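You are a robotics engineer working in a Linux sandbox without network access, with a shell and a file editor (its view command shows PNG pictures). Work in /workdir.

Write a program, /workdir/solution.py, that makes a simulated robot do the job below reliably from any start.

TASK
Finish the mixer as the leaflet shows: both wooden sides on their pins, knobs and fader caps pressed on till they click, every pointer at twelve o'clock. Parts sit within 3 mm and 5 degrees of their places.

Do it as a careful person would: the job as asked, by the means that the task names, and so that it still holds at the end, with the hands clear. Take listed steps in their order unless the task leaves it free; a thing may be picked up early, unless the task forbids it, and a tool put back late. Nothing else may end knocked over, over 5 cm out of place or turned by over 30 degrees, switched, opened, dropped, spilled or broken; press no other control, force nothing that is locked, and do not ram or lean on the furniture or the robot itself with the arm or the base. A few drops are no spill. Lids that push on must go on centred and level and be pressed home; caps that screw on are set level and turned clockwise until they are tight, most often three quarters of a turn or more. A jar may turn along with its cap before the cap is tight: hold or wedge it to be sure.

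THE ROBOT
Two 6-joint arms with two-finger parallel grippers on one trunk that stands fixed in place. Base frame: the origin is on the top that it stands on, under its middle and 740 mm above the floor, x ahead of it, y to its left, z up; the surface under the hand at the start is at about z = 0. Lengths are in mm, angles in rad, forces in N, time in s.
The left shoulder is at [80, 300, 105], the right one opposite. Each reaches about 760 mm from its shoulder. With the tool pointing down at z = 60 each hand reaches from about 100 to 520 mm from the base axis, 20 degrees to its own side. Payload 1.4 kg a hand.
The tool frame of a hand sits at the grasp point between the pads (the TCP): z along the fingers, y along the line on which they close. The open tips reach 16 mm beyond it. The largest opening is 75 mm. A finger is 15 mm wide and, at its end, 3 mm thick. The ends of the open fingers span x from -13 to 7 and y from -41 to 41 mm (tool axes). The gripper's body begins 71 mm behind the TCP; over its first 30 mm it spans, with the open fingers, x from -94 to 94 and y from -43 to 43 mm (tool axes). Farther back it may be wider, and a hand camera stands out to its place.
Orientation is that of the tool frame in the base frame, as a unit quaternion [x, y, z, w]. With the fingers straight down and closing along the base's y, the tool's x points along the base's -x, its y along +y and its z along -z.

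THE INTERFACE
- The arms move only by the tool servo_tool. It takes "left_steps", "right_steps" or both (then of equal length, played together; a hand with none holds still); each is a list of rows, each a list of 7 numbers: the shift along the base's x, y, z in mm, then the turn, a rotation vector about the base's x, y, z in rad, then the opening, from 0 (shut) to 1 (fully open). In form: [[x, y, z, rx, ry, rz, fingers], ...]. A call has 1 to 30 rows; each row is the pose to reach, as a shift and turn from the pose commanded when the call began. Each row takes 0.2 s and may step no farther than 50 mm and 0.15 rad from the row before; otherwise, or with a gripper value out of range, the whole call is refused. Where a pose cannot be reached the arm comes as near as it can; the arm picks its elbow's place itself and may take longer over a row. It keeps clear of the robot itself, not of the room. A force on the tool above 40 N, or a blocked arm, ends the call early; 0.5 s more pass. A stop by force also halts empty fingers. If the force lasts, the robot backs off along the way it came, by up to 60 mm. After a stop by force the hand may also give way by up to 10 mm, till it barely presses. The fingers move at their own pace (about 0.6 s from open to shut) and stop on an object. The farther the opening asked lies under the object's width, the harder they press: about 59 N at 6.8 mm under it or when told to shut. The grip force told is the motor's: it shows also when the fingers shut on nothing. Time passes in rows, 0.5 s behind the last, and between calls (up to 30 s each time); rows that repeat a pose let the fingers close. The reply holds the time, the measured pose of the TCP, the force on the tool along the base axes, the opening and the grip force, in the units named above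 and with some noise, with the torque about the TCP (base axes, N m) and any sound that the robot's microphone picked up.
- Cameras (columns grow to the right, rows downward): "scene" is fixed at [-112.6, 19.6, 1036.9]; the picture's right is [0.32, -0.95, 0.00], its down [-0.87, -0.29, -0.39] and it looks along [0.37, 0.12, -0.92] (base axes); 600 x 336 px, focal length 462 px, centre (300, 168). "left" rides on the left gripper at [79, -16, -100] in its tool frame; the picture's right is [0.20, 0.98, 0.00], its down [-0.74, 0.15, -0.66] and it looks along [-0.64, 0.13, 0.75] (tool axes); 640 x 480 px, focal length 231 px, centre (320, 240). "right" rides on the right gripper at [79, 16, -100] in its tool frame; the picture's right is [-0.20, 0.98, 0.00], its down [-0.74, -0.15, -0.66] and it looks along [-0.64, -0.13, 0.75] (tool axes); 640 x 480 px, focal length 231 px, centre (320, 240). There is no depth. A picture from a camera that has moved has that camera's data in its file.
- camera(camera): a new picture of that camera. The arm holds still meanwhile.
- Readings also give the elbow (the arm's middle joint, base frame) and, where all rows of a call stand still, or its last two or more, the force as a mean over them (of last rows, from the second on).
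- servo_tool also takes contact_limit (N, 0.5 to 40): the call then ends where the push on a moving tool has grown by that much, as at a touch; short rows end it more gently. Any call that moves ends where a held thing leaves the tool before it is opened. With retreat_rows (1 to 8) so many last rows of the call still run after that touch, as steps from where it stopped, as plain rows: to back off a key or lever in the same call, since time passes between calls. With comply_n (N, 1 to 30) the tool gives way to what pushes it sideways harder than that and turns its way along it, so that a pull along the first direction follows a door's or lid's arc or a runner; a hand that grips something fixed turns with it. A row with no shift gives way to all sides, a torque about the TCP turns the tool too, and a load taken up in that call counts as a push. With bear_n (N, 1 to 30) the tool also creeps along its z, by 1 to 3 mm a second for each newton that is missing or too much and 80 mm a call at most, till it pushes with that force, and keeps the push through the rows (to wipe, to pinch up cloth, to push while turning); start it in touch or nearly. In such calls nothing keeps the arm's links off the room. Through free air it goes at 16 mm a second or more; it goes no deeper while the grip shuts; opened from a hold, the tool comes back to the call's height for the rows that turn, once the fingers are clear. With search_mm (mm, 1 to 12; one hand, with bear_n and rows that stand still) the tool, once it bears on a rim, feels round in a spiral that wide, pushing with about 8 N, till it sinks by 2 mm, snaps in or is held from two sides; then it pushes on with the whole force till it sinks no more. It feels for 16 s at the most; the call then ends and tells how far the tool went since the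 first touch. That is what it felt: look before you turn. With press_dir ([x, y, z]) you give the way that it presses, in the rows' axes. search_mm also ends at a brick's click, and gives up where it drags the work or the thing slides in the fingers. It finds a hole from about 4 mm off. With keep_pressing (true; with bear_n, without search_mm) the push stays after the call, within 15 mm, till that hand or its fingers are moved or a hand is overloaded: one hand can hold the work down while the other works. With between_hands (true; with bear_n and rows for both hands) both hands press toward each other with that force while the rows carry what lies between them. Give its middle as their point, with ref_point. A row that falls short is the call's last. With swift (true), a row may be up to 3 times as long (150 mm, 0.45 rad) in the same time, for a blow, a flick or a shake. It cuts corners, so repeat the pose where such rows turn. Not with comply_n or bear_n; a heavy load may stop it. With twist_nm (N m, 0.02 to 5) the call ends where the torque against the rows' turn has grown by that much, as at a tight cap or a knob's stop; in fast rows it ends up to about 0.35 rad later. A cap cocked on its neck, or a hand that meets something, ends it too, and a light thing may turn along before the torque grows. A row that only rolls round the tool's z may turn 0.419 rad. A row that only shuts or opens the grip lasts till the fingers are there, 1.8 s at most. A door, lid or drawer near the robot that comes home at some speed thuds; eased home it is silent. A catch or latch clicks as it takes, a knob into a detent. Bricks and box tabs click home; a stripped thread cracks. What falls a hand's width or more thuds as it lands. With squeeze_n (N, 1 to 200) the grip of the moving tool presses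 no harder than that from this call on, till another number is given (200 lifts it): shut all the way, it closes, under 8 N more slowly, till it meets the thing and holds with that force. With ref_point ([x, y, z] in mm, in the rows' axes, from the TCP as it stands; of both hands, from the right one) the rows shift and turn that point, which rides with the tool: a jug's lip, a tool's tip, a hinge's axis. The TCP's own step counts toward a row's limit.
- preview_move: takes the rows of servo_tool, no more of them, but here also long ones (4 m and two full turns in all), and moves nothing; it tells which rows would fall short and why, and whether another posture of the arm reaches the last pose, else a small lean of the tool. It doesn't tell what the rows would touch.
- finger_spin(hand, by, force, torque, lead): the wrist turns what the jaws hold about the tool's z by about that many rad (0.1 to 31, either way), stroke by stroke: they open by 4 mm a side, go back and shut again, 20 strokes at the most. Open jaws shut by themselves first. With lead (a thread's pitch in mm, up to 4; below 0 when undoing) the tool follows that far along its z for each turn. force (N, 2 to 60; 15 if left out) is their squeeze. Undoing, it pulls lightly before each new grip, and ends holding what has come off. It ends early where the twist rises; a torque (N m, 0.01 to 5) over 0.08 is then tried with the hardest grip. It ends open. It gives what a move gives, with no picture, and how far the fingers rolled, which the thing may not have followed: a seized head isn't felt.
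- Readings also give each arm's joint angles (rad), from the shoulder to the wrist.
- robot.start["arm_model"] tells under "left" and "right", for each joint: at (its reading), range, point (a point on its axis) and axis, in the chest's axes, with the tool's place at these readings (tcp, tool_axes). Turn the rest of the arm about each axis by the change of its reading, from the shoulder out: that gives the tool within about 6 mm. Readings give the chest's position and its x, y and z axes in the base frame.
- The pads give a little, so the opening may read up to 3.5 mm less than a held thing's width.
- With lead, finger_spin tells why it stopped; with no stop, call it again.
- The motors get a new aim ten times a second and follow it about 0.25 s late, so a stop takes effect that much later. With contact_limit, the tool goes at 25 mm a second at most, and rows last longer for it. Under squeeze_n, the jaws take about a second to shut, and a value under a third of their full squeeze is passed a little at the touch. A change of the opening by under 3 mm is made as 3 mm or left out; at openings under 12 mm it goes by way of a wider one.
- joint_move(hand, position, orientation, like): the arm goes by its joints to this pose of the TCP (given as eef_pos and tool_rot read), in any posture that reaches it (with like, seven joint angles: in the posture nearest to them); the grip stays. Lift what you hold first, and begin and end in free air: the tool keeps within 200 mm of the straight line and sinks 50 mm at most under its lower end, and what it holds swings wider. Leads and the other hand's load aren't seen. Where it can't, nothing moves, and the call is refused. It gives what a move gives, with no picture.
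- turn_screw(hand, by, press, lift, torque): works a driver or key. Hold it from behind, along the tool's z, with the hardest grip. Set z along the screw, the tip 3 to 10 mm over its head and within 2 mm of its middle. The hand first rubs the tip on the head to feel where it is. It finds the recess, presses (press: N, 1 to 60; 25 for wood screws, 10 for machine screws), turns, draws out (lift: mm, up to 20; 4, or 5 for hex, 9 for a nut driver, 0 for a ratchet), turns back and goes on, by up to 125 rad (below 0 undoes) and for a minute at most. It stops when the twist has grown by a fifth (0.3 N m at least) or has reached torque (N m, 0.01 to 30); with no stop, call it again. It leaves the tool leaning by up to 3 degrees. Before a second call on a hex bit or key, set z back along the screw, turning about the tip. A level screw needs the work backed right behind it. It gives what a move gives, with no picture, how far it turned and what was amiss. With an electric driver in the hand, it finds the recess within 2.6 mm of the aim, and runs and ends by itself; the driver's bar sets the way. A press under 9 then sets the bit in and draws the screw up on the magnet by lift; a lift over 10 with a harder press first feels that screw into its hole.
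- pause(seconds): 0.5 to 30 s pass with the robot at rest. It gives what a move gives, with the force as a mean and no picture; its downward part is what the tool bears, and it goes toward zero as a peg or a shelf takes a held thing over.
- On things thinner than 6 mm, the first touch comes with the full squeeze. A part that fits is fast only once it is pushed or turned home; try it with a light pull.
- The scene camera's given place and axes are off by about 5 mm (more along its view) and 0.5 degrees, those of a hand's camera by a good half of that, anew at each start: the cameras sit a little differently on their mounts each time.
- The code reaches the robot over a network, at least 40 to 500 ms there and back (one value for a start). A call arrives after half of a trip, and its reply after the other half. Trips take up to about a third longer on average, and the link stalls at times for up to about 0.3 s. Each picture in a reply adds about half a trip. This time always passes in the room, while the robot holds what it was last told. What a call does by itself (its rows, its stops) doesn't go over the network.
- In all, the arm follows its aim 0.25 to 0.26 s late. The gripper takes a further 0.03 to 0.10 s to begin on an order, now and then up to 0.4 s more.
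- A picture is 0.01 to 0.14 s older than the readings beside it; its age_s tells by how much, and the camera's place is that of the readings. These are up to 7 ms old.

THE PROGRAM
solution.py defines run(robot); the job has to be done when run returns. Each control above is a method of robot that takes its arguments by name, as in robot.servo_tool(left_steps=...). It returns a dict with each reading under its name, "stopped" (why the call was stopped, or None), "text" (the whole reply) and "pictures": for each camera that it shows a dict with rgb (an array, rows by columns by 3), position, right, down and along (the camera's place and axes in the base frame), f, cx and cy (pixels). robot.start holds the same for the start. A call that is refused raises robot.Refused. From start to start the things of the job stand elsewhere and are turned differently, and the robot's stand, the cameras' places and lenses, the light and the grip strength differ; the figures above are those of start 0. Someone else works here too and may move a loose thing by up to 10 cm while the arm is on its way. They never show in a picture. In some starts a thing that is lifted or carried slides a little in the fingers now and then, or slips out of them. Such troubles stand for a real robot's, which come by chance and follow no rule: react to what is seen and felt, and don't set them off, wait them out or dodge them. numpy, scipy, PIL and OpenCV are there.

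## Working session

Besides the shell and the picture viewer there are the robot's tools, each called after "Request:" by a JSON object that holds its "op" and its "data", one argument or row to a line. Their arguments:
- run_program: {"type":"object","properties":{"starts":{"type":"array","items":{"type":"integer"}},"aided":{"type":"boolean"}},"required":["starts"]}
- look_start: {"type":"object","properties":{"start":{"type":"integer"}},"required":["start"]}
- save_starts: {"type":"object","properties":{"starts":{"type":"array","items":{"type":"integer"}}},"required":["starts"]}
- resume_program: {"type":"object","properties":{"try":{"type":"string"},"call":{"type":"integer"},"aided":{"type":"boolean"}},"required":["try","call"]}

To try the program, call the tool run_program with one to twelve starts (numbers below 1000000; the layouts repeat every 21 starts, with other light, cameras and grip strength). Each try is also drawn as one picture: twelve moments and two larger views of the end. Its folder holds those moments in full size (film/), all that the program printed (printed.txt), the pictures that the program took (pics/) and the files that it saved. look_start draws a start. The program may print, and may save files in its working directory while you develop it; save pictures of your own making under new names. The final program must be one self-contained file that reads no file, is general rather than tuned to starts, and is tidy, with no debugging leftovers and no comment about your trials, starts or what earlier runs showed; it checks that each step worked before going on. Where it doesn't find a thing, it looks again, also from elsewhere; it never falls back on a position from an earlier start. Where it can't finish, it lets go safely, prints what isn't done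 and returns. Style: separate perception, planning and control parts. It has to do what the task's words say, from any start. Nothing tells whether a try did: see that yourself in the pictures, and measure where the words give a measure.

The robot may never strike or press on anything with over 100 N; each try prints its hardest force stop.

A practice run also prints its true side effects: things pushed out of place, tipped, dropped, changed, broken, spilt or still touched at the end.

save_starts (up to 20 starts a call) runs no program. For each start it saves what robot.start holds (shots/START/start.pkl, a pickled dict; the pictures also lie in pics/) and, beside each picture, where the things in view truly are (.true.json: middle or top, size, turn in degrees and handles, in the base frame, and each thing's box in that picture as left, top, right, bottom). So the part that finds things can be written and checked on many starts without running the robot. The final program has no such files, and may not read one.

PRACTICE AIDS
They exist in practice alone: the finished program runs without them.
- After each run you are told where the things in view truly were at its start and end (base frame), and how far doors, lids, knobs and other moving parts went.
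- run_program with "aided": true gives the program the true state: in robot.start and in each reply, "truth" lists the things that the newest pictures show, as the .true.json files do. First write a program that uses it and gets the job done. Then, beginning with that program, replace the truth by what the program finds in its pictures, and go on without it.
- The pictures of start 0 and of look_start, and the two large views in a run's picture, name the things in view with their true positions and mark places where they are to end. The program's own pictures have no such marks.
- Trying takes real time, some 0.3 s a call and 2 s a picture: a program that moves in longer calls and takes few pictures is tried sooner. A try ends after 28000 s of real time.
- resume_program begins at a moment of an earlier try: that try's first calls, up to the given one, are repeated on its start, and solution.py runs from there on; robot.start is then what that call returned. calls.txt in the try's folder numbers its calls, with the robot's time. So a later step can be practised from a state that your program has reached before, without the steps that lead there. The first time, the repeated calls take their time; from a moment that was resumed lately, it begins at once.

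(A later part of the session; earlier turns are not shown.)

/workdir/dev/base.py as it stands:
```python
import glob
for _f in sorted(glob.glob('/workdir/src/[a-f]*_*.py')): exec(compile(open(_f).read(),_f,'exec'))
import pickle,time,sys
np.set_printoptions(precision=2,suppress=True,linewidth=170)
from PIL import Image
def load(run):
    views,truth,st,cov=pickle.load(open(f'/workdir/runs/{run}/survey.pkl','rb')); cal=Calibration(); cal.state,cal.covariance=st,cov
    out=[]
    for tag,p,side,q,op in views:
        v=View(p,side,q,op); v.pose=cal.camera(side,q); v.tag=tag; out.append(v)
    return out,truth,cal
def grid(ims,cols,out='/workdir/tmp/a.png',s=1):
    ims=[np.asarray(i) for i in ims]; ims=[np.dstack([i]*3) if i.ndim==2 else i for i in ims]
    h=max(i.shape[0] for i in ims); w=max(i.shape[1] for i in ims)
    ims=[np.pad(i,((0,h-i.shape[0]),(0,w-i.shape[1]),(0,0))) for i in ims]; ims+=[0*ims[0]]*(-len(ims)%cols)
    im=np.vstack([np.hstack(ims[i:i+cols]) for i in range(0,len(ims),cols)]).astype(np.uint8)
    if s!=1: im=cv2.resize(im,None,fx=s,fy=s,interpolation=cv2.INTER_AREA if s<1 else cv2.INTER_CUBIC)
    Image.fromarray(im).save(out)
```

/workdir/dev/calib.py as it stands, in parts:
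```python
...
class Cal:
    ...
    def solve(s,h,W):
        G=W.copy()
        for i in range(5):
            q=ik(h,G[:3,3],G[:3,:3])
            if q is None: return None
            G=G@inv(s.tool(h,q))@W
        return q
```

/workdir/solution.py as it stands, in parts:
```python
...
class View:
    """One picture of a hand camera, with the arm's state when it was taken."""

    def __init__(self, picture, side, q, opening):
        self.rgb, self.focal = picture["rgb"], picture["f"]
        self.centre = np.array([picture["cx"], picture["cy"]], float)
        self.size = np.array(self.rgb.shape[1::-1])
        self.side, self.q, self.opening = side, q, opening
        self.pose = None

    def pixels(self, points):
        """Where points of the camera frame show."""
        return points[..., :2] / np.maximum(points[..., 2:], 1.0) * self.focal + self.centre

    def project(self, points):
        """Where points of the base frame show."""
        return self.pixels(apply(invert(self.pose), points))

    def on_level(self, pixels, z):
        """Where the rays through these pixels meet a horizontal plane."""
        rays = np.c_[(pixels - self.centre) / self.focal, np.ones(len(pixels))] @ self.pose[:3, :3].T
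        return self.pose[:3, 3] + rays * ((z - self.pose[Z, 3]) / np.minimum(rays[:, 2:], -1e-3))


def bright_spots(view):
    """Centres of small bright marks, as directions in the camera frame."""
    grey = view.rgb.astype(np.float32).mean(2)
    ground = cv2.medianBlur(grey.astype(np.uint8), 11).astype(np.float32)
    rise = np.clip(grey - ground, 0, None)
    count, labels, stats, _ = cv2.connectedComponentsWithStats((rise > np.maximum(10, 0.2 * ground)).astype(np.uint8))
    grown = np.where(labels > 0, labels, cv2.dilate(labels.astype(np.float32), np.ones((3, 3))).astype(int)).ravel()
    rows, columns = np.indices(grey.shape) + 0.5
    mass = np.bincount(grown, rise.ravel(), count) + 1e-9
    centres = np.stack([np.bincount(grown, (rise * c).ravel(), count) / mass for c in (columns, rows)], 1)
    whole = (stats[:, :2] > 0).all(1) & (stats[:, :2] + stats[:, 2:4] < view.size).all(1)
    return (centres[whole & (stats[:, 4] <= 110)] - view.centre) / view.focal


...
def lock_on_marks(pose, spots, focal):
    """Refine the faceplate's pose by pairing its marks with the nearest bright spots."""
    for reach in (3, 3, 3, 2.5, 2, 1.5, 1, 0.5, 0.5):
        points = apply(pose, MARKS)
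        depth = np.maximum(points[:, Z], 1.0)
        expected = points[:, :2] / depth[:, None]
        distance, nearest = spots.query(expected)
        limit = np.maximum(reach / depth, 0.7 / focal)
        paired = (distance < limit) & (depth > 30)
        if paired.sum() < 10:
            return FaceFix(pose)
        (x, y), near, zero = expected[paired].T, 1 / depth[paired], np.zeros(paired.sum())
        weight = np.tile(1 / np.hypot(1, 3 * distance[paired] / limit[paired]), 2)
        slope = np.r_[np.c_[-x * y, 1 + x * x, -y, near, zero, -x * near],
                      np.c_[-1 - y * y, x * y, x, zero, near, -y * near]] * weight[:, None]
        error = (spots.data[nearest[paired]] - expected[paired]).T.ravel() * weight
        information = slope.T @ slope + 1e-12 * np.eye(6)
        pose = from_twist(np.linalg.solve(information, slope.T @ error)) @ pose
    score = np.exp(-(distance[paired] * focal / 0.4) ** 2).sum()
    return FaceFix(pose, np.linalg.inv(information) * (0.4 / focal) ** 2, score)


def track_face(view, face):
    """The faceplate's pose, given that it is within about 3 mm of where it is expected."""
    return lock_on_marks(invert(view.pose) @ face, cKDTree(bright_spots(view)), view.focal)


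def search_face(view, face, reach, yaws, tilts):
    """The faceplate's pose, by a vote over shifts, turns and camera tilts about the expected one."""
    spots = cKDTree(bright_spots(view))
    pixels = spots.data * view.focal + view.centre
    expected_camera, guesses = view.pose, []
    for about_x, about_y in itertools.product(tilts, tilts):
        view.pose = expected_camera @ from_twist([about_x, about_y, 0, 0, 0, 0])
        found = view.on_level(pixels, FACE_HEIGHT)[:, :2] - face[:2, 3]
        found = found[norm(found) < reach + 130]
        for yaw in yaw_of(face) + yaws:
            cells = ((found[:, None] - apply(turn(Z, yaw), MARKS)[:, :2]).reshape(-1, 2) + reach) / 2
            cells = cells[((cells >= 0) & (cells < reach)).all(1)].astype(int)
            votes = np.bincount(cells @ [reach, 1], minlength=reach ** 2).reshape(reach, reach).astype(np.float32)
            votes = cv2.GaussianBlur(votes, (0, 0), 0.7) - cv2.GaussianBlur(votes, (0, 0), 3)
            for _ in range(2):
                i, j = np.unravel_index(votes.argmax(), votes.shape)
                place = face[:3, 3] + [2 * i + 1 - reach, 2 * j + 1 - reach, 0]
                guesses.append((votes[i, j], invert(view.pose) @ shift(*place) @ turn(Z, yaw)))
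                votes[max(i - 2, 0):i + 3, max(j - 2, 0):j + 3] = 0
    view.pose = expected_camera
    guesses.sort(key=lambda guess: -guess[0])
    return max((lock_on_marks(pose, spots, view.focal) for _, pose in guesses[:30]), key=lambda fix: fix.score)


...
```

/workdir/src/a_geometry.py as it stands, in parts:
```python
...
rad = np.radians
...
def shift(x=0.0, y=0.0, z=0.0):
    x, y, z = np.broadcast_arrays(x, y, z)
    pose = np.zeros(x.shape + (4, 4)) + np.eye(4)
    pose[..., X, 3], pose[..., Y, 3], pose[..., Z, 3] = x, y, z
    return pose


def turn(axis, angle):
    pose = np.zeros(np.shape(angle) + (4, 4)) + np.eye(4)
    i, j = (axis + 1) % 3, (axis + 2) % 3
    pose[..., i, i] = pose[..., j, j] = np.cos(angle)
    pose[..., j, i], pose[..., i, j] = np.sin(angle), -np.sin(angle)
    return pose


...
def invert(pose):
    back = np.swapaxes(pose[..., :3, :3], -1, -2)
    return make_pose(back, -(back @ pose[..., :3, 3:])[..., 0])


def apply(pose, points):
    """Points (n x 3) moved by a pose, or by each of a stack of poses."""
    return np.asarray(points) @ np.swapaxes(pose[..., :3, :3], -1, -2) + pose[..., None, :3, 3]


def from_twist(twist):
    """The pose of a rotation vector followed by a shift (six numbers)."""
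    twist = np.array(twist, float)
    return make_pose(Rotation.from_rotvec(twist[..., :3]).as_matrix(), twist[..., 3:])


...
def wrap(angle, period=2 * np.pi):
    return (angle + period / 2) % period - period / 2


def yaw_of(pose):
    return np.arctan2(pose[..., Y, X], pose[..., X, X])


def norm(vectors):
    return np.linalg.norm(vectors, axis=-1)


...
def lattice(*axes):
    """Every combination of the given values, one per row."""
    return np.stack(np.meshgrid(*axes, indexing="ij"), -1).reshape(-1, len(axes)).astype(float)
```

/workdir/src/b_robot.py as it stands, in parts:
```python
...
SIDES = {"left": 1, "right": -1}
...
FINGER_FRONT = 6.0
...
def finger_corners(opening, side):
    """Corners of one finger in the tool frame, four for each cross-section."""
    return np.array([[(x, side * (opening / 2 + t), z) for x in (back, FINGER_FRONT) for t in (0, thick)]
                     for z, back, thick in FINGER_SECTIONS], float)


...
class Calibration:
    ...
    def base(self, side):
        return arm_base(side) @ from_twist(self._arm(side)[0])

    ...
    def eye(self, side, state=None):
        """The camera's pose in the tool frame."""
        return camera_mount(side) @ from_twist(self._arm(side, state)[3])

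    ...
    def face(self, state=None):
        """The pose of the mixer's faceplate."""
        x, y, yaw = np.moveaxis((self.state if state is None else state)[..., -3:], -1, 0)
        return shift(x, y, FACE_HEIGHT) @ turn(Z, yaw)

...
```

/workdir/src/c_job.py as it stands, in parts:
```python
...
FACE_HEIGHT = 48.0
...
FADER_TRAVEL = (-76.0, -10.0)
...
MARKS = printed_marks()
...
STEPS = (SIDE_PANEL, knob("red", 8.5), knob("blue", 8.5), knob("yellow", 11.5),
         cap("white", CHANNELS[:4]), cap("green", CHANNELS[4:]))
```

View /workdir/tmp/a.png

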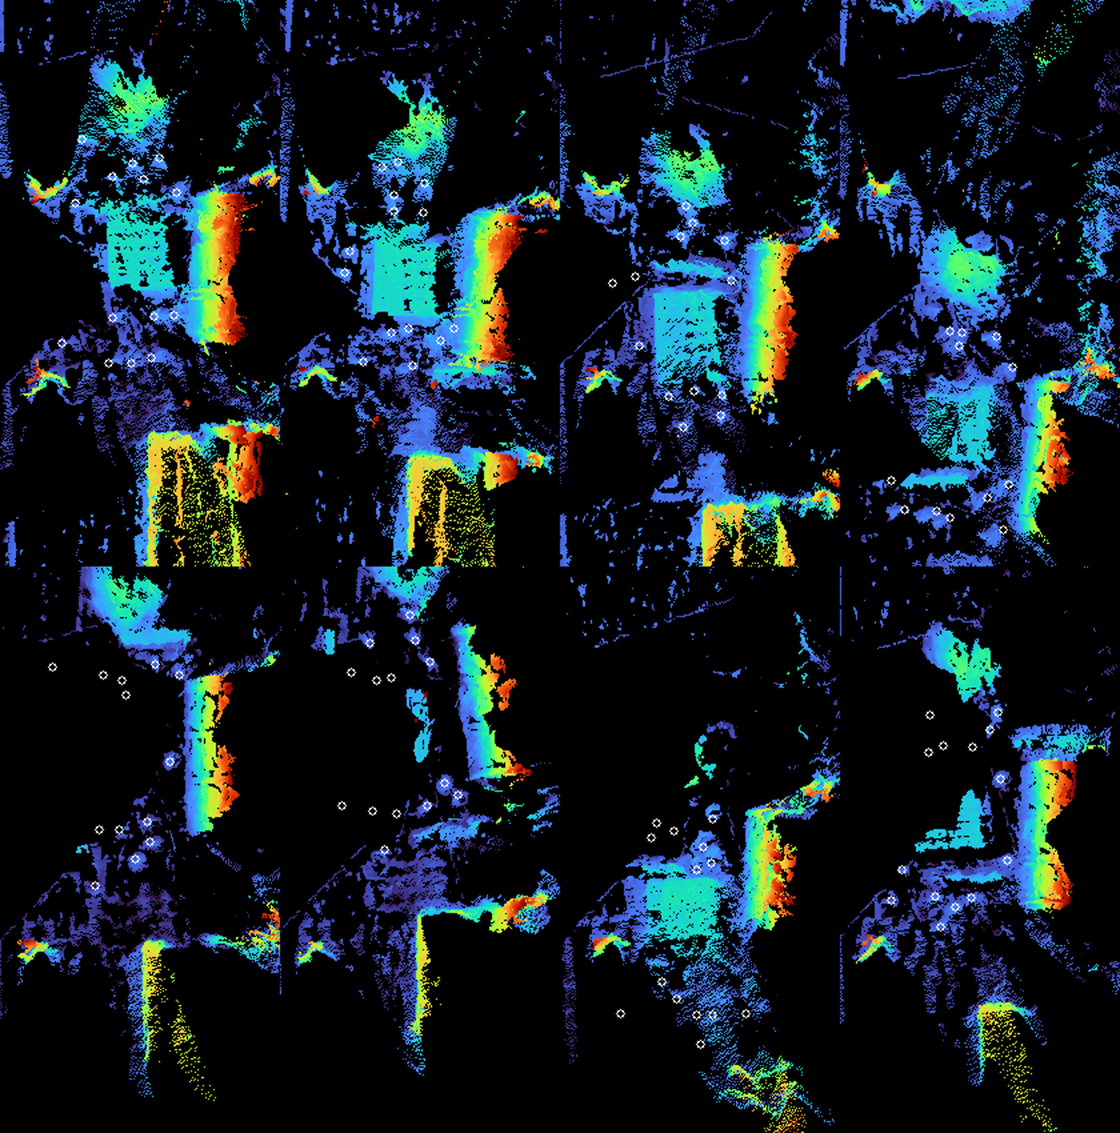

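```bash
cd /workdir; cat > src/d_percep.py <<'E'


# =============================================================================
# Perception
# =============================================================================

class View:
    """One picture of a hand camera, with the arm's state when it was taken."""

    def __init__(self, picture, side, q, opening, calibration):
        self.rgb, self.focal = picture["rgb"], picture["f"]
        self.centre = np.array([picture["cx"], picture["cy"]], float)
        self.size = np.array(self.rgb.shape[1::-1])
        self.side, self.q, self.opening = side, q, opening
        self.locate(calibration)

    def locate(self, calibration):
        self.pose, self.eye = calibration.camera(self.side, self.q), calibration.eye(self.side)

    @property
    def tool(self):
        return self.pose @ invert(self.eye)

    def project(self, points):
        """Where points of the base frame show."""
        points = (points - self.pose[:3, 3]) @ self.pose[:3, :3]
        return points[..., :2] / np.maximum(points[..., 2:], 1.0) * self.focal + self.centre

    def contains(self, pixels, margin=0):
        return ((pixels > margin) & (pixels < self.size - margin)).all(-1)

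    def on_level(self, pixels, z):
        """Where the rays through these pixels meet a horizontal plane."""
        rays = np.c_[(pixels - self.centre) / self.focal, np.ones(len(pixels))] @ self.pose[:3, :3].T
        return self.pose[:3, 3] + rays * ((z - self.pose[Z, 3]) / np.minimum(rays[:, 2:], -1e-3))

    def silhouette(self, points):
        return cv2.convexHull(np.clip(self.project(points), -3000, 3000).astype(np.float32))[:, 0]

    def mask(self, bodies, margin):
        """The pixels within a margin of convex bodies, each given by its corners."""
        mask = np.zeros(self.rgb.shape[:2], np.uint8)
        for corners in bodies:
            cv2.fillConvexPoly(mask, self.silhouette(corners).astype(np.int32), 1)
        return cv2.dilate(mask, np.ones((2 * margin + 1,) * 2, np.uint8)) > 0

    def hand_mask(self):
        bodies = [lattice([-70, 8], [-46, 46], [-68, -101]), lattice([-70, 0], [-32, 32], [-101, -125])]
        for finger in SIDES.values():
            corners = finger_corners(self.opening, finger)
            bodies += [np.vstack(pair) for pair in zip(corners, corners[1:])]
        return self.mask([apply(self.tool, body) for body in bodies], 4)


def sample(image, pixels):
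    """The image's values at a two-dimensional array of pixel positions."""
    pixels = (pixels - 0.5).astype(np.float32)
    return cv2.remap(image, pixels[..., 0], pixels[..., 1], cv2.INTER_CUBIC, borderMode=cv2.BORDER_REPLICATE)


# ---- The faceplate ----------------------------------------------------------

def bright_spots(view):
    """Centres of small bright marks, as directions in the camera frame."""
    grey = view.rgb.astype(np.float32).mean(2)
    ground = cv2.medianBlur(grey.astype(np.uint8), 11).astype(np.float32)
    rise = np.clip(grey - ground, 0, None)
    count, labels, stats, _ = cv2.connectedComponentsWithStats((rise > np.maximum(10, 0.2 * ground)).astype(np.uint8))
    grown = np.where(labels > 0, labels, cv2.dilate(labels.astype(np.float32), np.ones((3, 3))).astype(int)).ravel()
    rows, columns = np.indices(grey.shape) + 0.5
    mass = np.bincount(grown, rise.ravel(), count) + 1e-9
    centres = np.stack([np.bincount(grown, (rise * c).ravel(), count) / mass for c in (columns, rows)], 1)
    whole = (stats[:, :2] > 0).all(1) & (stats[:, :2] + stats[:, 2:4] < view.size).all(1)
    return (centres[whole & (stats[:, 4] <= 110)] - view.centre) / view.focal


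@dataclass
class FaceFix:
    """The faceplate's pose in a camera's frame.

    The score counts the marks that fit; the share is their part of all that are in view.
    """
    pose: np.ndarray
    covariance: np.ndarray = None
    score: float = 0.0


def lock_on_marks(pose, spots, focal):
    """Refine the faceplate's pose by pairing its marks with the nearest bright spots."""
    for reach in (3, 3, 3, 2.5, 2, 1.5, 1, 0.5, 0.5):
        points = apply(pose, MARKS)
        depth = np.maximum(points[:, Z], 1.0)
        expected = points[:, :2] / depth[:, None]
        distance, nearest = spots.query(expected)
        limit = np.maximum(reach / depth, 0.7 / focal)
        paired = (distance < limit) & (depth > 30)
        if paired.sum() < 10:
            return FaceFix(pose)
        (x, y), near, zero = expected[paired].T, 1 / depth[paired], np.zeros(paired.sum())
        weight = np.tile(1 / np.hypot(1, 3 * distance[paired] / limit[paired]), 2)
        slope = np.r_[np.c_[-x * y, 1 + x * x, -y, near, zero, -x * near],
                      np.c_[-1 - y * y, x * y, x, zero, near, -y * near]] * weight[:, None]
        error = (spots.data[nearest[paired]] - expected[paired]).T.ravel() * weight
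        information = slope.T @ slope + 1e-12 * np.eye(6)
        pose = from_twist(np.linalg.solve(information, slope.T @ error)) @ pose
    score = np.exp(-(distance[paired] * focal / 0.4) ** 2).sum()
    return FaceFix(pose, np.linalg.inv(information) * (0.4 / focal) ** 2, score)


def track_face(view, face):
    """The faceplate's pose, given that it is within about 3 mm of where it is expected."""
    return lock_on_marks(invert(view.pose) @ face, cKDTree(bright_spots(view)), view.focal)


def search_face(view, face, reach, yaws, tilts):
    """The faceplate's pose, by a vote over shifts, turns and camera tilts about the expected one."""
    spots = cKDTree(bright_spots(view))
    pixels = spots.data * view.focal + view.centre
    expected_camera, guesses = view.pose, []
    for about_x, about_y in itertools.product(tilts, tilts):
        view.pose = expected_camera @ from_twist([about_x, about_y, 0, 0, 0, 0])
        found = view.on_level(pixels, FACE_HEIGHT)[:, :2] - face[:2, 3]
        found = found[norm(found) < reach + 130]
        for yaw in yaw_of(face) + yaws:
            cells = ((found[:, None] - apply(turn(Z, yaw), MARKS)[:, :2]).reshape(-1, 2) + reach) / 2
            cells = cells[((cells >= 0) & (cells < reach)).all(1)].astype(int)
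            votes = np.bincount(cells @ [reach, 1], minlength=reach ** 2).reshape(reach, reach).astype(np.float32)
            votes = cv2.GaussianBlur(votes, (0, 0), 0.7) - cv2.GaussianBlur(votes, (0, 0), 3)
            for _ in range(2):
                i, j = np.unravel_index(votes.argmax(), votes.shape)
                place = face[:3, 3] + [2 * i + 1 - reach, 2 * j + 1 - reach, 0]
                guesses.append((votes[i, j], invert(view.pose) @ shift(*place) @ turn(Z, yaw)))
                votes[max(i - 2, 0):i + 3, max(j - 2, 0):j + 3] = 0
    view.pose = expected_camera
    guesses.sort(key=lambda guess: -guess[0])
    return max((lock_on_marks(pose, spots, view.focal) for _, pose in guesses[:30]), key=lambda fix: fix.score)


def find_mixer(views):
    """The faceplate's rough pose, from wherever small bright marks crowd together; or None."""
    crowds = []
    for view in views:
        places = view.on_level(bright_spots(view) * view.focal + view.centre, FACE_HEIGHT)
        places = places[norm(places - view.pose[:3, 3]) < 520]
        if len(places):
            crowd = max(norm(places[:, None] - places) < 110, key=np.sum)
            crowds.append((crowd.sum(), view, places[crowd].mean(0)))
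    best_score, best_pose = 40.0, None
    for _, view, middle in sorted(crowds, key=lambda crowd: -crowd[0]):
        fix = search_face(view, shift(*middle), 100, rad(np.arange(0, 360, 3)), rad([-3, 0, 3]))
        if fix.score > best_score:
            best_score, best_pose = fix.score, view.pose @ fix.pose
        if best_score > 90:
            break
    return best_pose


def lever_evidence(view, face, channel, ys):
    """For each y, how well a lever there explains where this fader's slot is covered."""
    camera = apply(invert(face), view.pose[None, :3, 3])[0]
    line = np.c_[np.full(len(ys), channel), ys, np.ones(len(ys))]
    pixels = view.project(apply(face, line))
    light = np.log(sample(view.rgb.astype(np.float32).mean(2), pixels[None])[0].clip(0) + 15)
    step = ys[1] - ys[0]
    inside = view.contains(pixels, 2)
    inside[inside] = ~view.hand_mask()[tuple(pixels[inside].astype(int).T[::-1])]
    inside &= (ys > FADER_TRAVEL[0] + 1.5) & (ys < FADER_TRAVEL[1] - 1.5)
    sharpness = norm(np.gradient(pixels, axis=0)) / step
    rise = ndimage.gaussian_filter1d(light, 0.7 / step, order=1) / step * inside * sharpness ** 2
    overhang = (ys - camera[Y]) * min(1 / abs(channel - camera[X]), 8.5 / camera[Z])
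    evidence = np.zeros(len(ys))
    for end in (-1, 1):
        hidden = np.maximum(end * overhang, 0)
        evidence -= end * np.exp(-hidden / 3) * np.interp(ys + end * (4 + hidden), ys, rise)
    return evidence


def find_lever(sightings, channel):
    """The y of a fader's lever, from views with the faceplate's pose in each."""
    ys = np.arange(*FADER_TRAVEL, 0.1)
    return ys[sum(lever_evidence(view, face, channel, ys) for view, face in sightings).argmax()]


# ---- Loose parts ------------------------------------------------------------

HUES = {"red": (-30, 20, 0.45), "walnut": (-68, -20, 0.2), "yellow": (-105, -68, 0.5),
        "green": (-168, -120, 0.4), "blue": (105, 152, 0.33)}       # from, to (degrees), least depth


@dataclass(eq=False)
class Part:
    """A part on the table: how much speaks for it, and how near the camera was at best."""
    kind: Kind
    pose: np.ndarray
    support: float
    distance: float


def table_tint(views):
    """The colour that the grey table has in these views of one camera."""
    colours = []
    for view in views:
        pixels = lattice(np.arange(10, view.size[0], 12), np.arange(10, 0.4 * view.size[1], 12))
        places = view.on_level(pixels, 0)
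        columns, rows = pixels[(places[:, X] > 0) & (norm(places - view.pose[:3, 3]) < 500)].astype(int).T
        colours.append(view.rgb[rows, columns])
    return np.median(np.vstack(colours), 0)


def colour_masks(view, tint):
    """For each colour, pairs of masks: pixels that clearly have it, and those that may."""
    logs = np.log(cv2.GaussianBlur(view.rgb * (1 / tint).astype(np.float32), (0, 0), 0.8) + 0.07)
    redness, blueness = logs[..., 0] - logs[..., 1], logs[..., 2] - logs[..., 1]
    hue, depth = np.degrees(np.arctan2(blueness, redness)), np.hypot(redness, blueness)
    masks = {colour: [((hue > low) & (hue < high) & (depth > least),) * 2]
             for colour, (low, high, least) in HUES.items()}
    light = cv2.morphologyEx(logs.mean(2), cv2.MORPH_CLOSE, np.ones((3, 3), np.uint8))
    levels = [(light > level) & (depth < 0.3) for level in np.arange(-0.3, 1.1, 0.11)]
    masks["white"] = list(zip(levels[1:], levels))
    return masks


def fill_of(hull, layers):
    """The area within a convex outline, and each layer's count of pixels there."""
    low = np.maximum(hull.min(0).astype(int), 0)
    high = np.maximum(hull.max(0).astype(int) + 1, 0)
    window = layers[low[1]:high[1], low[0]:high[0]]
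    if not window.size:
        return np.zeros(layers.shape[2])
    inside = cv2.fillConvexPoly(np.zeros(window.shape[:2], np.uint8), np.int32((hull - low - 0.5) * 8), 1, shift=3)
    return window[inside > 0].sum(0)


def match_silhouette(view, kind, pose, layers):
    """Slide and turn a standing part until it covers the colour best. Returns its pose and the match."""
    core = kind.corners[kind.corners[:, Z] > 0] if kind.colour == "white" else kind.corners
    halo = kind.corners + 5 * np.sign(kind.corners - [0, 0, kind.half[Z]])

    def match(pose):
        hull = view.silhouette(apply(pose, core))
        clear, _, seen = fill_of(hull, layers)
        around = fill_of(view.silhouette(apply(pose, halo)), layers)[1]
        around -= fill_of(view.silhouette(apply(pose, kind.corners)), layers)[1]
        return clear / (max(seen, 0.75 * cv2.contourArea(hull), 1) + around)

    best, lever = match(pose), kind.half[Y]
    for step in (32, 16, 8, 4, 2, 1) if kind.form == "side" else (2, 1):
        moves = [shift(x=step), shift(y=step)] + [turn(Z, step / lever)] * (kind.form != "knob")
        moves += [invert(move) for move in moves]
        for _ in range(4):
            score, moved = max(((match(pose @ move), pose @ move) for move in moves), key=lambda pair: pair[0])
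            if score <= best:
                break
            best, pose = score, moved
    return pose, best


def find_parts(view, tint, kinds, blind):
    """The standing parts that a view shows outside its blind pixels."""
    found, masks = [], colour_masks(view, tint)
    for kind in kinds:
        height = kind.height * (0.85 if kind.colour == "white" else 0.5)
        for clear, maybe in masks[kind.colour]:
            layers = np.dstack([clear & ~blind, maybe & ~blind, ~blind])
            _, labels, stats, centres = cv2.connectedComponentsWithStats(layers[..., 0].astype(np.uint8))
            places = view.on_level(centres + 0.5, height)
            distances = norm(places - view.pose[:3, 3])
            depths = (places - view.pose[:3, 3]) @ view.pose[:3, Z]
            sizes = stats[:, 4] * (depths / view.focal) ** 2 * depths / distances / (4 * kind.half[X] * kind.half[Y])
            for i in np.flatnonzero((stats[:, 4] > 20) & (sizes > 0.25) & (sizes < 4.5) & (places[:, X] > 10)
                                    & (places[:, X] < 700) & (distances < 700)):
                spread = np.cov(view.on_level(np.argwhere(labels == i)[:, ::-1] + 0.5, height)[:, :2].T)
                across = np.linalg.eigh(spread)[1][:, 0]
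                start = shift(*places[i, :2]) @ turn(Z, np.arctan2(across[Y], across[X]))
                pose, match = match_silhouette(view, kind, start, layers)
                if match > 0.62:
                    pose = pose @ turn(Z, pointer_turn(view, kind, pose)) if kind.form == "knob" else pose
                    found.append(Part(kind, pose, match, distances[i]))
    found.sort(key=lambda part: -part.support)
    return [part for i, part in enumerate(found)
            if all(norm(part.pose[:3, 3] - other.pose[:3, 3]) > (12 if part.kind.form != "side" else 40)
                   for other in found[:i] if other.kind is part.kind)]


# ---- The exact pose of one part ---------------------------------------------

def ink(view, kind):
    """An image in which the part's pointer or line is bright."""
    rgb = view.rgb.astype(np.float32)
    return rgb.min(2) if kind.colour in ("red", "blue") else -rgb.max(2)


def marking(kind):
    """Points along a knob's pointer or a cap's line, and the direction across it."""
    if kind.form == "knob":
        return lattice([0], np.linspace(1.3, kind.half[Y] - 2.4, 8), [kind.height]), np.array([1.0, 0, 0])
    return lattice(np.linspace(-4, 4, 8), [0], [kind.height]), np.array([0, 1.0, 0])


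def pointer_turn(view, kind, pose):
    """How far a knob's pointer is turned from the pose's y axis, roughly."""
    angles = rad(np.arange(-180, 180, 4))
    rays = apply(pose @ turn(Z, angles), marking(kind)[0][1:-1])
    strength = sample(ink(view, kind), view.project(rays)).mean(1)
    return angles[ndimage.gaussian_filter1d(strength, 2, mode="wrap").argmax()]


def outline(view, kind, pose):
    """Points of the part on its silhouette, and the outward direction in the picture at each."""
    pixels = view.project(apply(pose, kind.corners))
    first = cv2.convexHull(pixels.astype(np.float32), returnPoints=False)[:, 0]
    second = np.roll(first, -1)
    along = pixels[second] - pixels[first]
    ends = np.r_[0, np.cumsum(norm(along))]
    steps = np.arange(0.75, ends[-1], max(1.5, ends[-1] / 600))
    edge = np.searchsorted(ends, steps) - 1
    share = ((steps - ends[edge]) / norm(along)[edge])[:, None]
    normals = along[edge, ::-1] * [1, -1] / norm(along)[edge, None]
    normals *= np.sign(((pixels[first[edge]] - pixels.mean(0)) * normals).sum(1))[:, None]
    return kind.corners[first[edge]] * (1 - share) + kind.corners[second[edge]] * share, normals


def edge_offsets(image, pixels, normals, reach):
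    """How far along each normal the strongest nearby edge lies, and its strength."""
    offsets = np.arange(-reach - 1, reach + 1.01, 0.5)
    profiles = sample(image, pixels[:, None] + offsets[:, None] * normals[:, None])
    slopes, offsets = norm(profiles[:, 2:] - profiles[:, :-2]), offsets[1:-1]
    peak = np.clip((slopes * np.exp(-(offsets / reach) ** 2 / 2)).argmax(1), 1, len(offsets) - 2)
    before, top, after = np.take_along_axis(slopes, peak[:, None] + [-1, 0, 1], 1).T
    return offsets[peak] + 0.25 * np.clip((before - after) / np.minimum(before - 2 * top + after, -1e-6), -2, 2), top


def line_offsets(view, kind, pose):
    """Points of the pointer or line, with normals, how far off it shows and its contrast."""
    points, across = marking(kind)
    offsets = np.linspace(-2.4, 2.4, 25)
    pixels = view.project(apply(pose, points[:, None] + offsets[:, None] * across).reshape(len(points), -1, 3))
    profiles = sample(ink(view, kind), pixels)
    flanks = np.linspace(profiles[:, :2].mean(1), profiles[:, -2:].mean(1), len(offsets)).T
    contrast = (profiles - flanks).max(1)
    mass = np.clip(profiles - flanks - 0.25 * contrast[:, None], 1e-6, None)
    shown = (pixels * mass[..., None]).sum(1) / mass.sum(1)[:, None]
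    centres = pixels[:, len(offsets) // 2]
    normal = (centres[-1] - centres[0])[::-1] * [1, -1] / norm(centres[-1] - centres[0])
    return points, np.tile(normal, (len(points), 1)), (shown - centres) @ normal, contrast


def fit_part(view, kind, pose, pivot, spread, held=False):
    """Refine a part's pose on its outline and marking. Returns it and the share of the outline that fits.

    The spread says how far the pose may be off: turns about and shifts along the pivot's axes.
    """
    rgb = view.rgb.astype(np.float32)
    image = np.dstack([rgb.mean(2) * (1.0 if kind.colour == "white" else 0.35),
                       rgb[..., 0] - rgb[..., 1], rgb[..., 2] - rgb[..., 1]])
    prior, twist = np.array(spread, float) ** -2, np.zeros(6)
    start = invert(pivot) @ pose
    for stage, reach in enumerate((5, 4, 3, 2, 2, 1.5, 1.5)):
        pose = pivot @ from_twist(twist) @ start
        if stage == 3 and kind.form == "knob" and spread[Z] > 0.1:
            twist[Z] += pointer_turn(view, kind, pose)
            pose = pivot @ from_twist(twist) @ start
        points, normals = outline(view, kind, pose)
        pixels, in_tool = view.project(apply(pose, points)), apply(invert(view.tool) @ pose, points)
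        free = view.contains(pixels, 6)
        if held:
            free &= (in_tool[:, X] > FINGER_FRONT + 2) | (abs(in_tool[:, Y]) < view.opening / 2 - 2.5)
        elif kind.form == "side":
            free[free] = ~view.hand_mask()[tuple(pixels[free].astype(int).T[::-1])]
        if free.sum() < 12:
            return pose, 0.0
        points, normals = points[free], normals[free]
        offsets, strength = edge_offsets(image, pixels[free], normals, reach)
        share = np.mean((abs(offsets) < 1) & (strength > 5))
        weights = np.clip(strength / 15, 0, 1) ** 2 / 0.6 ** 2
        if stage >= 3 and kind.form != "side":
            on_line, across, line, contrast = line_offsets(view, kind, pose)
            points, normals, offsets = np.r_[points, on_line], np.r_[normals, across], np.r_[offsets, line]
            weights = np.r_[weights, np.clip(contrast / 20, 0, 1) ** 2 / 0.15 ** 2]
        trials = view.project(apply(pivot @ from_twist(twist + 1e-4 * np.eye(7, 6, -1)) @ start, points))
        slope = ((trials[1:] - trials[0]) * normals).sum(-1).T / 1e-4
        change = np.zeros(6)
        for tightness in (1.5, 3, 4.5, 6):
            robust = weights / (1 + ((offsets - slope @ change) * tightness / reach) ** 2)
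            change = np.linalg.solve(slope.T @ (slope * robust[:, None]) + np.diag(prior),
                                     slope.T @ (robust * offsets) - prior * twist)
        twist += change
    return pivot @ from_twist(twist) @ start, share


# ---- Everything else on the table -------------------------------------------

def stereo_points(first, second):
    """Points on textured surfaces that two neighbouring views both show."""
    focal, size = 150.0, (520, 330)
    baseline = second.pose[:3, 3] - first.pose[:3, 3]
    right = baseline / norm(baseline)
    down = np.cross(first.pose[:3, Z] + second.pose[:3, Z], right)
    axes = np.c_[right, down / norm(down), np.cross(right, down / norm(down))]
    lens = np.array([[focal, 0, size[0] / 2], [0, focal, size[1] / 2], [0, 0, 1]])
    images, usable = [], []
    for view in (first, second):
        own = np.array([[view.focal, 0, view.centre[0] - 0.5], [0, view.focal, view.centre[1] - 0.5], [0, 0, 1]])
        warp = lens @ axes.T @ view.pose[:3, :3] @ np.linalg.inv(own)
        grey = cv2.GaussianBlur(cv2.cvtColor(view.rgb, cv2.COLOR_RGB2GRAY), (0, 0), 0.8)
        images.append(cv2.warpPerspective(grey, warp, size))
        usable.append(cv2.erode(cv2.warpPerspective(np.uint8(~view.hand_mask()), warp, size), np.ones((7, 7))) > 0)
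    matcher = cv2.StereoSGBM_create(0, 80, 5, P1=200, P2=1600, disp12MaxDiff=1, uniquenessRatio=12,
                                    speckleWindowSize=200, speckleRange=1)
    disparity = matcher.compute(*images) / 16
    texture = cv2.blur(abs(cv2.Sobel(np.log(images[0] + np.float32(15)), -1, 1, 0)), (5, 5))
    rows, columns = np.nonzero((disparity > 8) & usable[0] & (texture > 0.1))
    both = usable[1][rows, np.maximum(columns - disparity[rows, columns].round().astype(int), 0)]
    rows, columns = rows[both], columns[both]
    rays = np.c_[columns, rows, np.ones(len(rows))] @ np.linalg.inv(lens).T @ axes.T
    return first.pose[:3, 3] + rays * (focal * norm(baseline) / disparity[rows, columns])[:, None]
E
sed -i 's/v=View(p,side,q,op); v.pose=cal.camera(side,q); v.tag=tag/v=View(p,side,q,op,cal); v.tag=tag/' dev/base.py
cat > tmp/d2.py <<'E'
exec(open('/workdir/dev/base.py').read())
L=pickle.load(open('tmp/layouts.pkl','rb'))
for s in map(int,sys.argv[1:]):
    V,T,cal=load(f'013_start{s}'); t0=time.time(); S=[]
    TT={(t['name'],tuple(t['centre'])):t for t in L[s]+T if any(x in t['name'] for x in('knob','cap','side panel'))}; TT=list(TT.values())
    tint={sd:table_tint([v for v in V if v.side==sd and v.tag=='low']) for sd in {v.side for v in V}}
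    for n,v in enumerate(V):
        blind=v.hand_mask()|v.mask([apply(cal.face(),lattice([-105,105],[-95,95],[-3,14]))],3)
        for p in find_parts(v,tint[v.side],STEPS,blind): p.n=n; p.tag=v.tag; S.append(p)
    print('start',s,len(V),round(time.time()-t0,1),'s'); used=set()
    for t in TT:
        m=[p for p in S if p.kind.colour==t['name'].split()[0] and norm(p.pose[:2,3]-t['centre'][:2])<25]; used|=set(map(id,m))
        if not m: print('  MISSED',t['name'],t['centre']); continue
        b=min(m,key=lambda p:p.distance)
        print('  ',t['name'][:12],t['centre'][:2],len(m),''.join(p.tag[0] for p in m),round(max(p.support for p in m),2),round(b.distance),(b.pose[:2,3]-t['centre'][:2]).round(),round(np.degrees(wrap(yaw_of(b.pose)-rad(t['yaw']),b.kind.period))))
    print('  false',[(p.kind.colour,p.pose[:2,3].round().tolist(),round(p.support,2),round(p.distance),p.n) for p in S if id(p) not in used])
E
python3 tmp/d2.py 2 9
```

```text
start 2 42 7.8 s
   walnut side  [321.0, 39.0] 14 hhllccchhhllcc 0.93 253 [ 1. -3.] -2
   walnut side  [325.0, -283.0] 6 clllcc 0.89 265 [6. 2.] 1
   red mixer kn [99.0, 1.0] 6 hlllcc 0.81 310 [0. 0.] 15
   red mixer kn [420.0, -395.0] 8 chhlllcc 0.91 358 [4. 1.] 0
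   red mixer kn [318.0, 233.0] 13 lllchhhlllccc 0.88 291 [-3.  1.] -14
   red mixer kn [179.0, -189.0] 8 hhlcclll 0.85 250 [2. 0.] 2
   blue mixer k [336.0, 181.0] 10 llllcchhlc 0.88 308 [-3.  2.] 7
   blue mixer k [342.0, -323.0] 5 llllc 0.89 298 [3. 0.] 5
   blue mixer k [434.0, 127.0] 14 hhhlllcccchllc 0.91 299 [-0.  4.] -3
   yellow mixer [265.0, -340.0] 3 lll 0.98 262 [4. 2.] 5
   white fader  [300.0, 142.0] 13 llllcchhhlllc 0.95 299 [-3.  0.] 1
   white fader  [310.0, -433.0] 8 cccclllc 0.92 302 [4. 1.] -1
   white fader  [166.0, 20.0] 11 hlllhlllccc 0.97 307 [-1.  0.] -2
   white fader  [424.0, -336.0] 11 hhllllccccc 0.94 249 [4. 2.] 1
   green fader  [453.0, 9.0] 9 hhlccccch 0.94 256 [0. 2.] 7
   blue mixer k [193.0, -413.0] 8 hlcccllc 0.9 251 [5. 0.] 2
  false [('white', [370.0, 342.0], np.float64(0.69), 368, 3), ('walnut', [359.0, 32.0], np.float64(0.82), 387, 4), ('white', [343.0, 396.0], np.float64(0.64), 309, 10), ('green', [404.0, -542.0], np.float64(0.71), 566, 13), ('red', [403.0, -618.0], np.float64(0.69), 635, 13), ('green', [664.0, -162.0], np.float64(0.67), 472, 14), ('white', [517.0, -103.0], np.float64(0.81), 322, 16), ('white', [462.0, -61.0], np.float64(0.64), 254, 16), ('walnut', [402.0, 46.0], np.float64(0.82), 186, 18), ('white', [561.0, -192.0], np.float64(0.74), 501, 19), ('walnut', [320.0, -316.0], np.float64(0.66), 407, 20), ('white', [489.0, -870.0], np.float64(0.91), 659, 21), ('walnut', [505.0, -761.0], np.float64(0.71), 556, 21), ('white', [456.0, -882.0], np.float64(0.84), 622, 22), ('walnut', [497.0, -728.0], np.float64(0.74), 535, 22), ('white', [499.0, -953.0], np.float64(0.72), 697, 22), ('walnut', [506.0, -725.0], np.float64(0.78), 560, 32), ('walnut', [471.0, -727.0], np.float64(0.78), 539, 33), ('walnut', [402.0, -285.0], np.float64(0.69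), 251, 34), ('green', [400.0, -539.0], np.float64(0.68), 522, 35), ('red', [400.0, -621.0], np.float64(0.63), 598, 35), ('walnut', [359.0, -290.0], np.float64(0.76), 225, 37), ('walnut', [313.0, 84.0], np.float64(0.73), 332, 37), ('white', [309.0, 203.0], np.float64(0.74), 502, 38), ('white', [490.0, -259.0], np.float64(0.7), 296, 38), ('walnut', [445.0, -280.0], np.float64(0.69), 191, 38), ('white', [488.0, -241.0], np.float64(0.68), 443, 39), ('walnut', [316.0, 81.0], np.float64(0.66), 452, 39), ('white', [341.0, 181.0], np.float64(0.62), 443, 41)]
start 9 42 7.7 s
   walnut side  [253.0, -247.0] 8 hhhlcllc 0.93 231 [  6. -10.] -3
  MISSED walnut side panel [243.0, -578.0, 27.0]
  MISSED red mixer knob [268.0, -703.0, 9.0]
   red mixer kn [410.0, -160.0] 13 hhllchhhllllc 0.89 295 [-15. -12.] 11
  MISSED red mixer knob [92.0, -592.0, 9.0]
   blue mixer k [270.0, -143.0] 14 hhhhhhllllllll 0.87 295 [-12.  -7.] 9
  MISSED blue mixer knob [382.0, -643.0, 9.0]
  MISSED blue mixer knob [135.0, -678.0, 9.0]
   blue mixer k [306.0, -147.0] 11 hhhlllllllc 0.87 309 [-13.  -8.] -7
  MISSED yellow mixer knob [228.0, -685.0, 9.0]
  MISSED white fader cap [429.0, -741.0, 7.0]
   white fader  [296.0, -187.0] 10 hhhllllllc 0.95 291 [-14.  -8.] 0
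  MISSED white fader cap [446.0, -604.0, 7.0]
   green fader  [456.0, -253.0] 19 hcccccccchhhllccccc 0.91 274 [-17. -14.] -7
   red mixer kn [126.0, -229.0] 3 hlc 0.83 297 [-16.  -4.] -3
   white fader  [233.0, -76.0] 9 hhllllllc 0.94 307 [-10.  -4.] -5
  false [('green', [431.0, -260.0], np.float64(0.74), 615, 4), ('green', [436.0, -270.0], np.float64(0.75), 652, 6), ('green', [434.0, -267.0], np.float64(0.71), 647, 7), ('walnut', [344.0, -321.0], np.float64(0.71), 569, 7), ('green', [428.0, -262.0], np.float64(0.75), 629, 9), ('red', [62.0, -598.0], np.float64(0.73), 479, 13), ('walnut', [155.0, -585.0], np.float64(0.7), 447, 13), ('red', [61.0, -595.0], np.float64(0.73), 539, 14), ('walnut', [155.0, -643.0], np.float64(0.62), 507, 14), ('red', [63.0, -591.0], np.float64(0.68), 526, 15), ('walnut', [313.0, -267.0], np.float64(0.68), 224, 15), ('walnut', [162.0, -609.0], np.float64(0.66), 497, 15), ('walnut', [169.0, -596.0], np.float64(0.7), 439, 16), ('red', [63.0, -590.0], np.float64(0.68), 466, 16), ('walnut', [321.0, -259.0], np.float64(0.66), 186, 16), ('red', [62.0, -595.0], np.float64(0.7), 469, 17), ('walnut', [169.0, -600.0], np.float64(0.7), 442, 17), ('walnut', [315.0, -258.0], np.float64(0.68), 184, 17), ('red', [61.0, -592.0], np.float64(0.7), 464, 18), ('walnut', [168.0, -593.0], np.float64(0.7), 436, 18), ('walnut', [317.0, -258.0], np.float64(0.67), 184, 18), ('walnut', [172.0, -575.0], np.float64(0.66), 495, 19), ('red', [63.0, -594.0], np.float64(0.66), 517, 19), ('red', [62.0, -596.0], np.float64(0.73), 472, 20), ('walnut', [191.0, -621.0], np.float64(0.66), 452, 20), ('yellow', [193.0, -691.0], np.float64(0.93), 429, 21), ('white', [392.0, -756.0], np.float64(0.9), 554, 21), ('red', [61.0, -593.0], np.float64(0.81), 362, 21), ('blue', [100.0, -681.0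], np.float64(0.79), 404, 21), ('red', [232.0, -712.0], np.float64(0.79), 452, 21), ('white', [414.0, -618.0], np.float64(0.92), 474, 22), ('yellow', [194.0, -691.0], np.float64(0.91), 431, 22), ('walnut', [215.0, -583.0], np.float64(0.86), 360, 22), ('white', [394.0, -757.0], np.float64(0.86), 534, 22), ('red', [63.0, -592.0], np.float64(0.84), 380, 22), ('blue', [102.0, -681.0], np.float64(0.78), 421, 22), ('blue', [350.0, -654.0], np.float64(0.76), 457, 22), ('red', [235.0, -713.0], np.float64(0.69), 449, 22), ('yellow', [196.0, -690.0], np.float64(0.9), 466, 23), ('white', [418.0, -619.0], np.float64(0.89), 476, 23), ('walnut', [214.0, -581.0], np.float64(0.89), 386, 23), ('white', [396.0, -756.0], np.float64(0.88), 554, 23), ('blue', [105.0, -677.0], np.float64(0.79), 466, 23), ('blue', [352.0, -652.0], np.float64(0.76), 471, 23), ('white', [197.0, -550.0], np.float64(0.74), 380, 23), ('red', [236.0, -708.0], np.float64(0.73), 482, 23), ('white', [418.0, -618.0], np.float64(0.89), 516, 24), ('white', [395.0, -752.0], np.float64(0.89), 605, 24), ('blue', [352.0, -652.0], np.float64(0.82), 517, 24), ('white', [380.0, 72.0], np.float64(0.78), 479, 25), ('white', [324.0, 140.0], np.float64(0.66), 505, 25), ('white', [393.0, 62.0], np.float64(0.66), 486, 26), ('white', [341.0, 128.0], np.float64(0.63), 494, 26), ('white', [412.0, 59.0], np.float64(0.72), 541, 27), ('white', [364.0, 126.0], np.float64(0.64), 538, 27), ('white', [454.0, 100.0], np.float64(0.73), 573, 28), ('white', [415.0, -617.0], np.float64(0.87), 522, 30), ('walnut', [299.0, -253.0], np.float64(0.87), 241, 30), ('white', [413.0, 107.0], np.float64(0.84), 516, 30), ('blue', [351.0, -655.0], np.float64(0.67), 519, 30), ('walnut', [216.0, -580.0], np.float64(0.94), 361, 31), ('yellow', [195.0, -690.0], np.float64(0.89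), 453, 31), ('white', [417.0, -614.0], np.float64(0.87), 476, 31), ('red', [64.0, -591.0], np.float64(0.86), 381, 31), ('white', [394.0, -753.0], np.float64(0.82), 561, 31), ('blue', [102.0, -679.0], np.float64(0.74), 443, 31), ('red', [234.0, -707.0], np.float64(0.72), 474, 31), ('white', [413.0, -615.0], np.float64(0.88), 456, 32), ('red', [63.0, -592.0], np.float64(0.77), 338, 32), ('blue', [349.0, -654.0], np.float64(0.73), 440, 32), ('white', [356.0, -286.0], np.float64(0.73), 353, 32), ('blue', [100.0, -677.0], np.float64(0.65), 397, 32), ('walnut', [209.0, -580.0], np.float64(0.92), 336, 33), ('white', [388.0, -748.0], np.float64(0.9), 538, 33), ('yellow', [193.0, -687.0], np.float64(0.86), 402, 33), ('blue', [347.0, -650.0], np.float64(0.79), 451, 33), ('red', [62.0, -590.0], np.float64(0.75), 314, 33), ('red', [231.0, -705.0], np.float64(0.69), 428, 33), ('blue', [101.0, -674.0], np.float64(0.65), 375, 33), ('yellow', [194.0, -690.0], np.float64(0.92), 392, 34), ('white', [416.0, -617.0], np.float64(0.9), 366, 34), ('walnut', [214.0, -582.0], np.float64(0.9), 302, 34), ('white', [394.0, -754.0], np.float64(0.83), 459, 34), ('blue', [350.0, -653.0], np.float64(0.81), 369, 34), ('red', [233.0, -709.0], np.float64(0.79), 403, 34), ('green', [359.0, -853.0], np.float64(0.75), 601, 35), ('blue', [348.0, -649.0], np.float64(0.74), 417, 35), ('white', [390.0, -751.0], np.float64(0.74), 513, 35), ('red', [349.0, -931.0], np.float64(0.73), 674, 35), ('walnut', [167.0, -600.0], np.float64(0.72), 395, 36), ('red', [63.0, -595.0], np.float64(0.71), 426, 36), ('green', [358.0, -848.0], np.float64(0.67), 683, 36), ('walnut', [197.0, -609.0], np.float64(0.77), 354, 37), ('walnut', [361.0, -249.0], np.float64(0.7), 240, 37), ('green', [357.0, -858.0], np.float64(0.65), 661, 37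), ('white', [392.0, -749.0], np.float64(0.65), 588, 37), ('walnut', [239.0, -641.0], np.float64(0.76), 294, 38), ('white', [409.0, -774.0], np.float64(0.7), 534, 38), ('green', [369.0, -881.0], np.float64(0.69), 611, 38), ('red', [361.0, -965.0], np.float64(0.63), 684, 38), ('walnut', [216.0, -583.0], np.float64(0.9), 289, 39), ('blue', [103.0, -674.0], np.float64(0.79), 357, 39), ('white', [384.0, -740.0], np.float64(0.71), 534, 39), ('red', [344.0, -914.0], np.float64(0.7), 651, 39), ('white', [399.0, -279.0], np.float64(0.72), 309, 40)]
```

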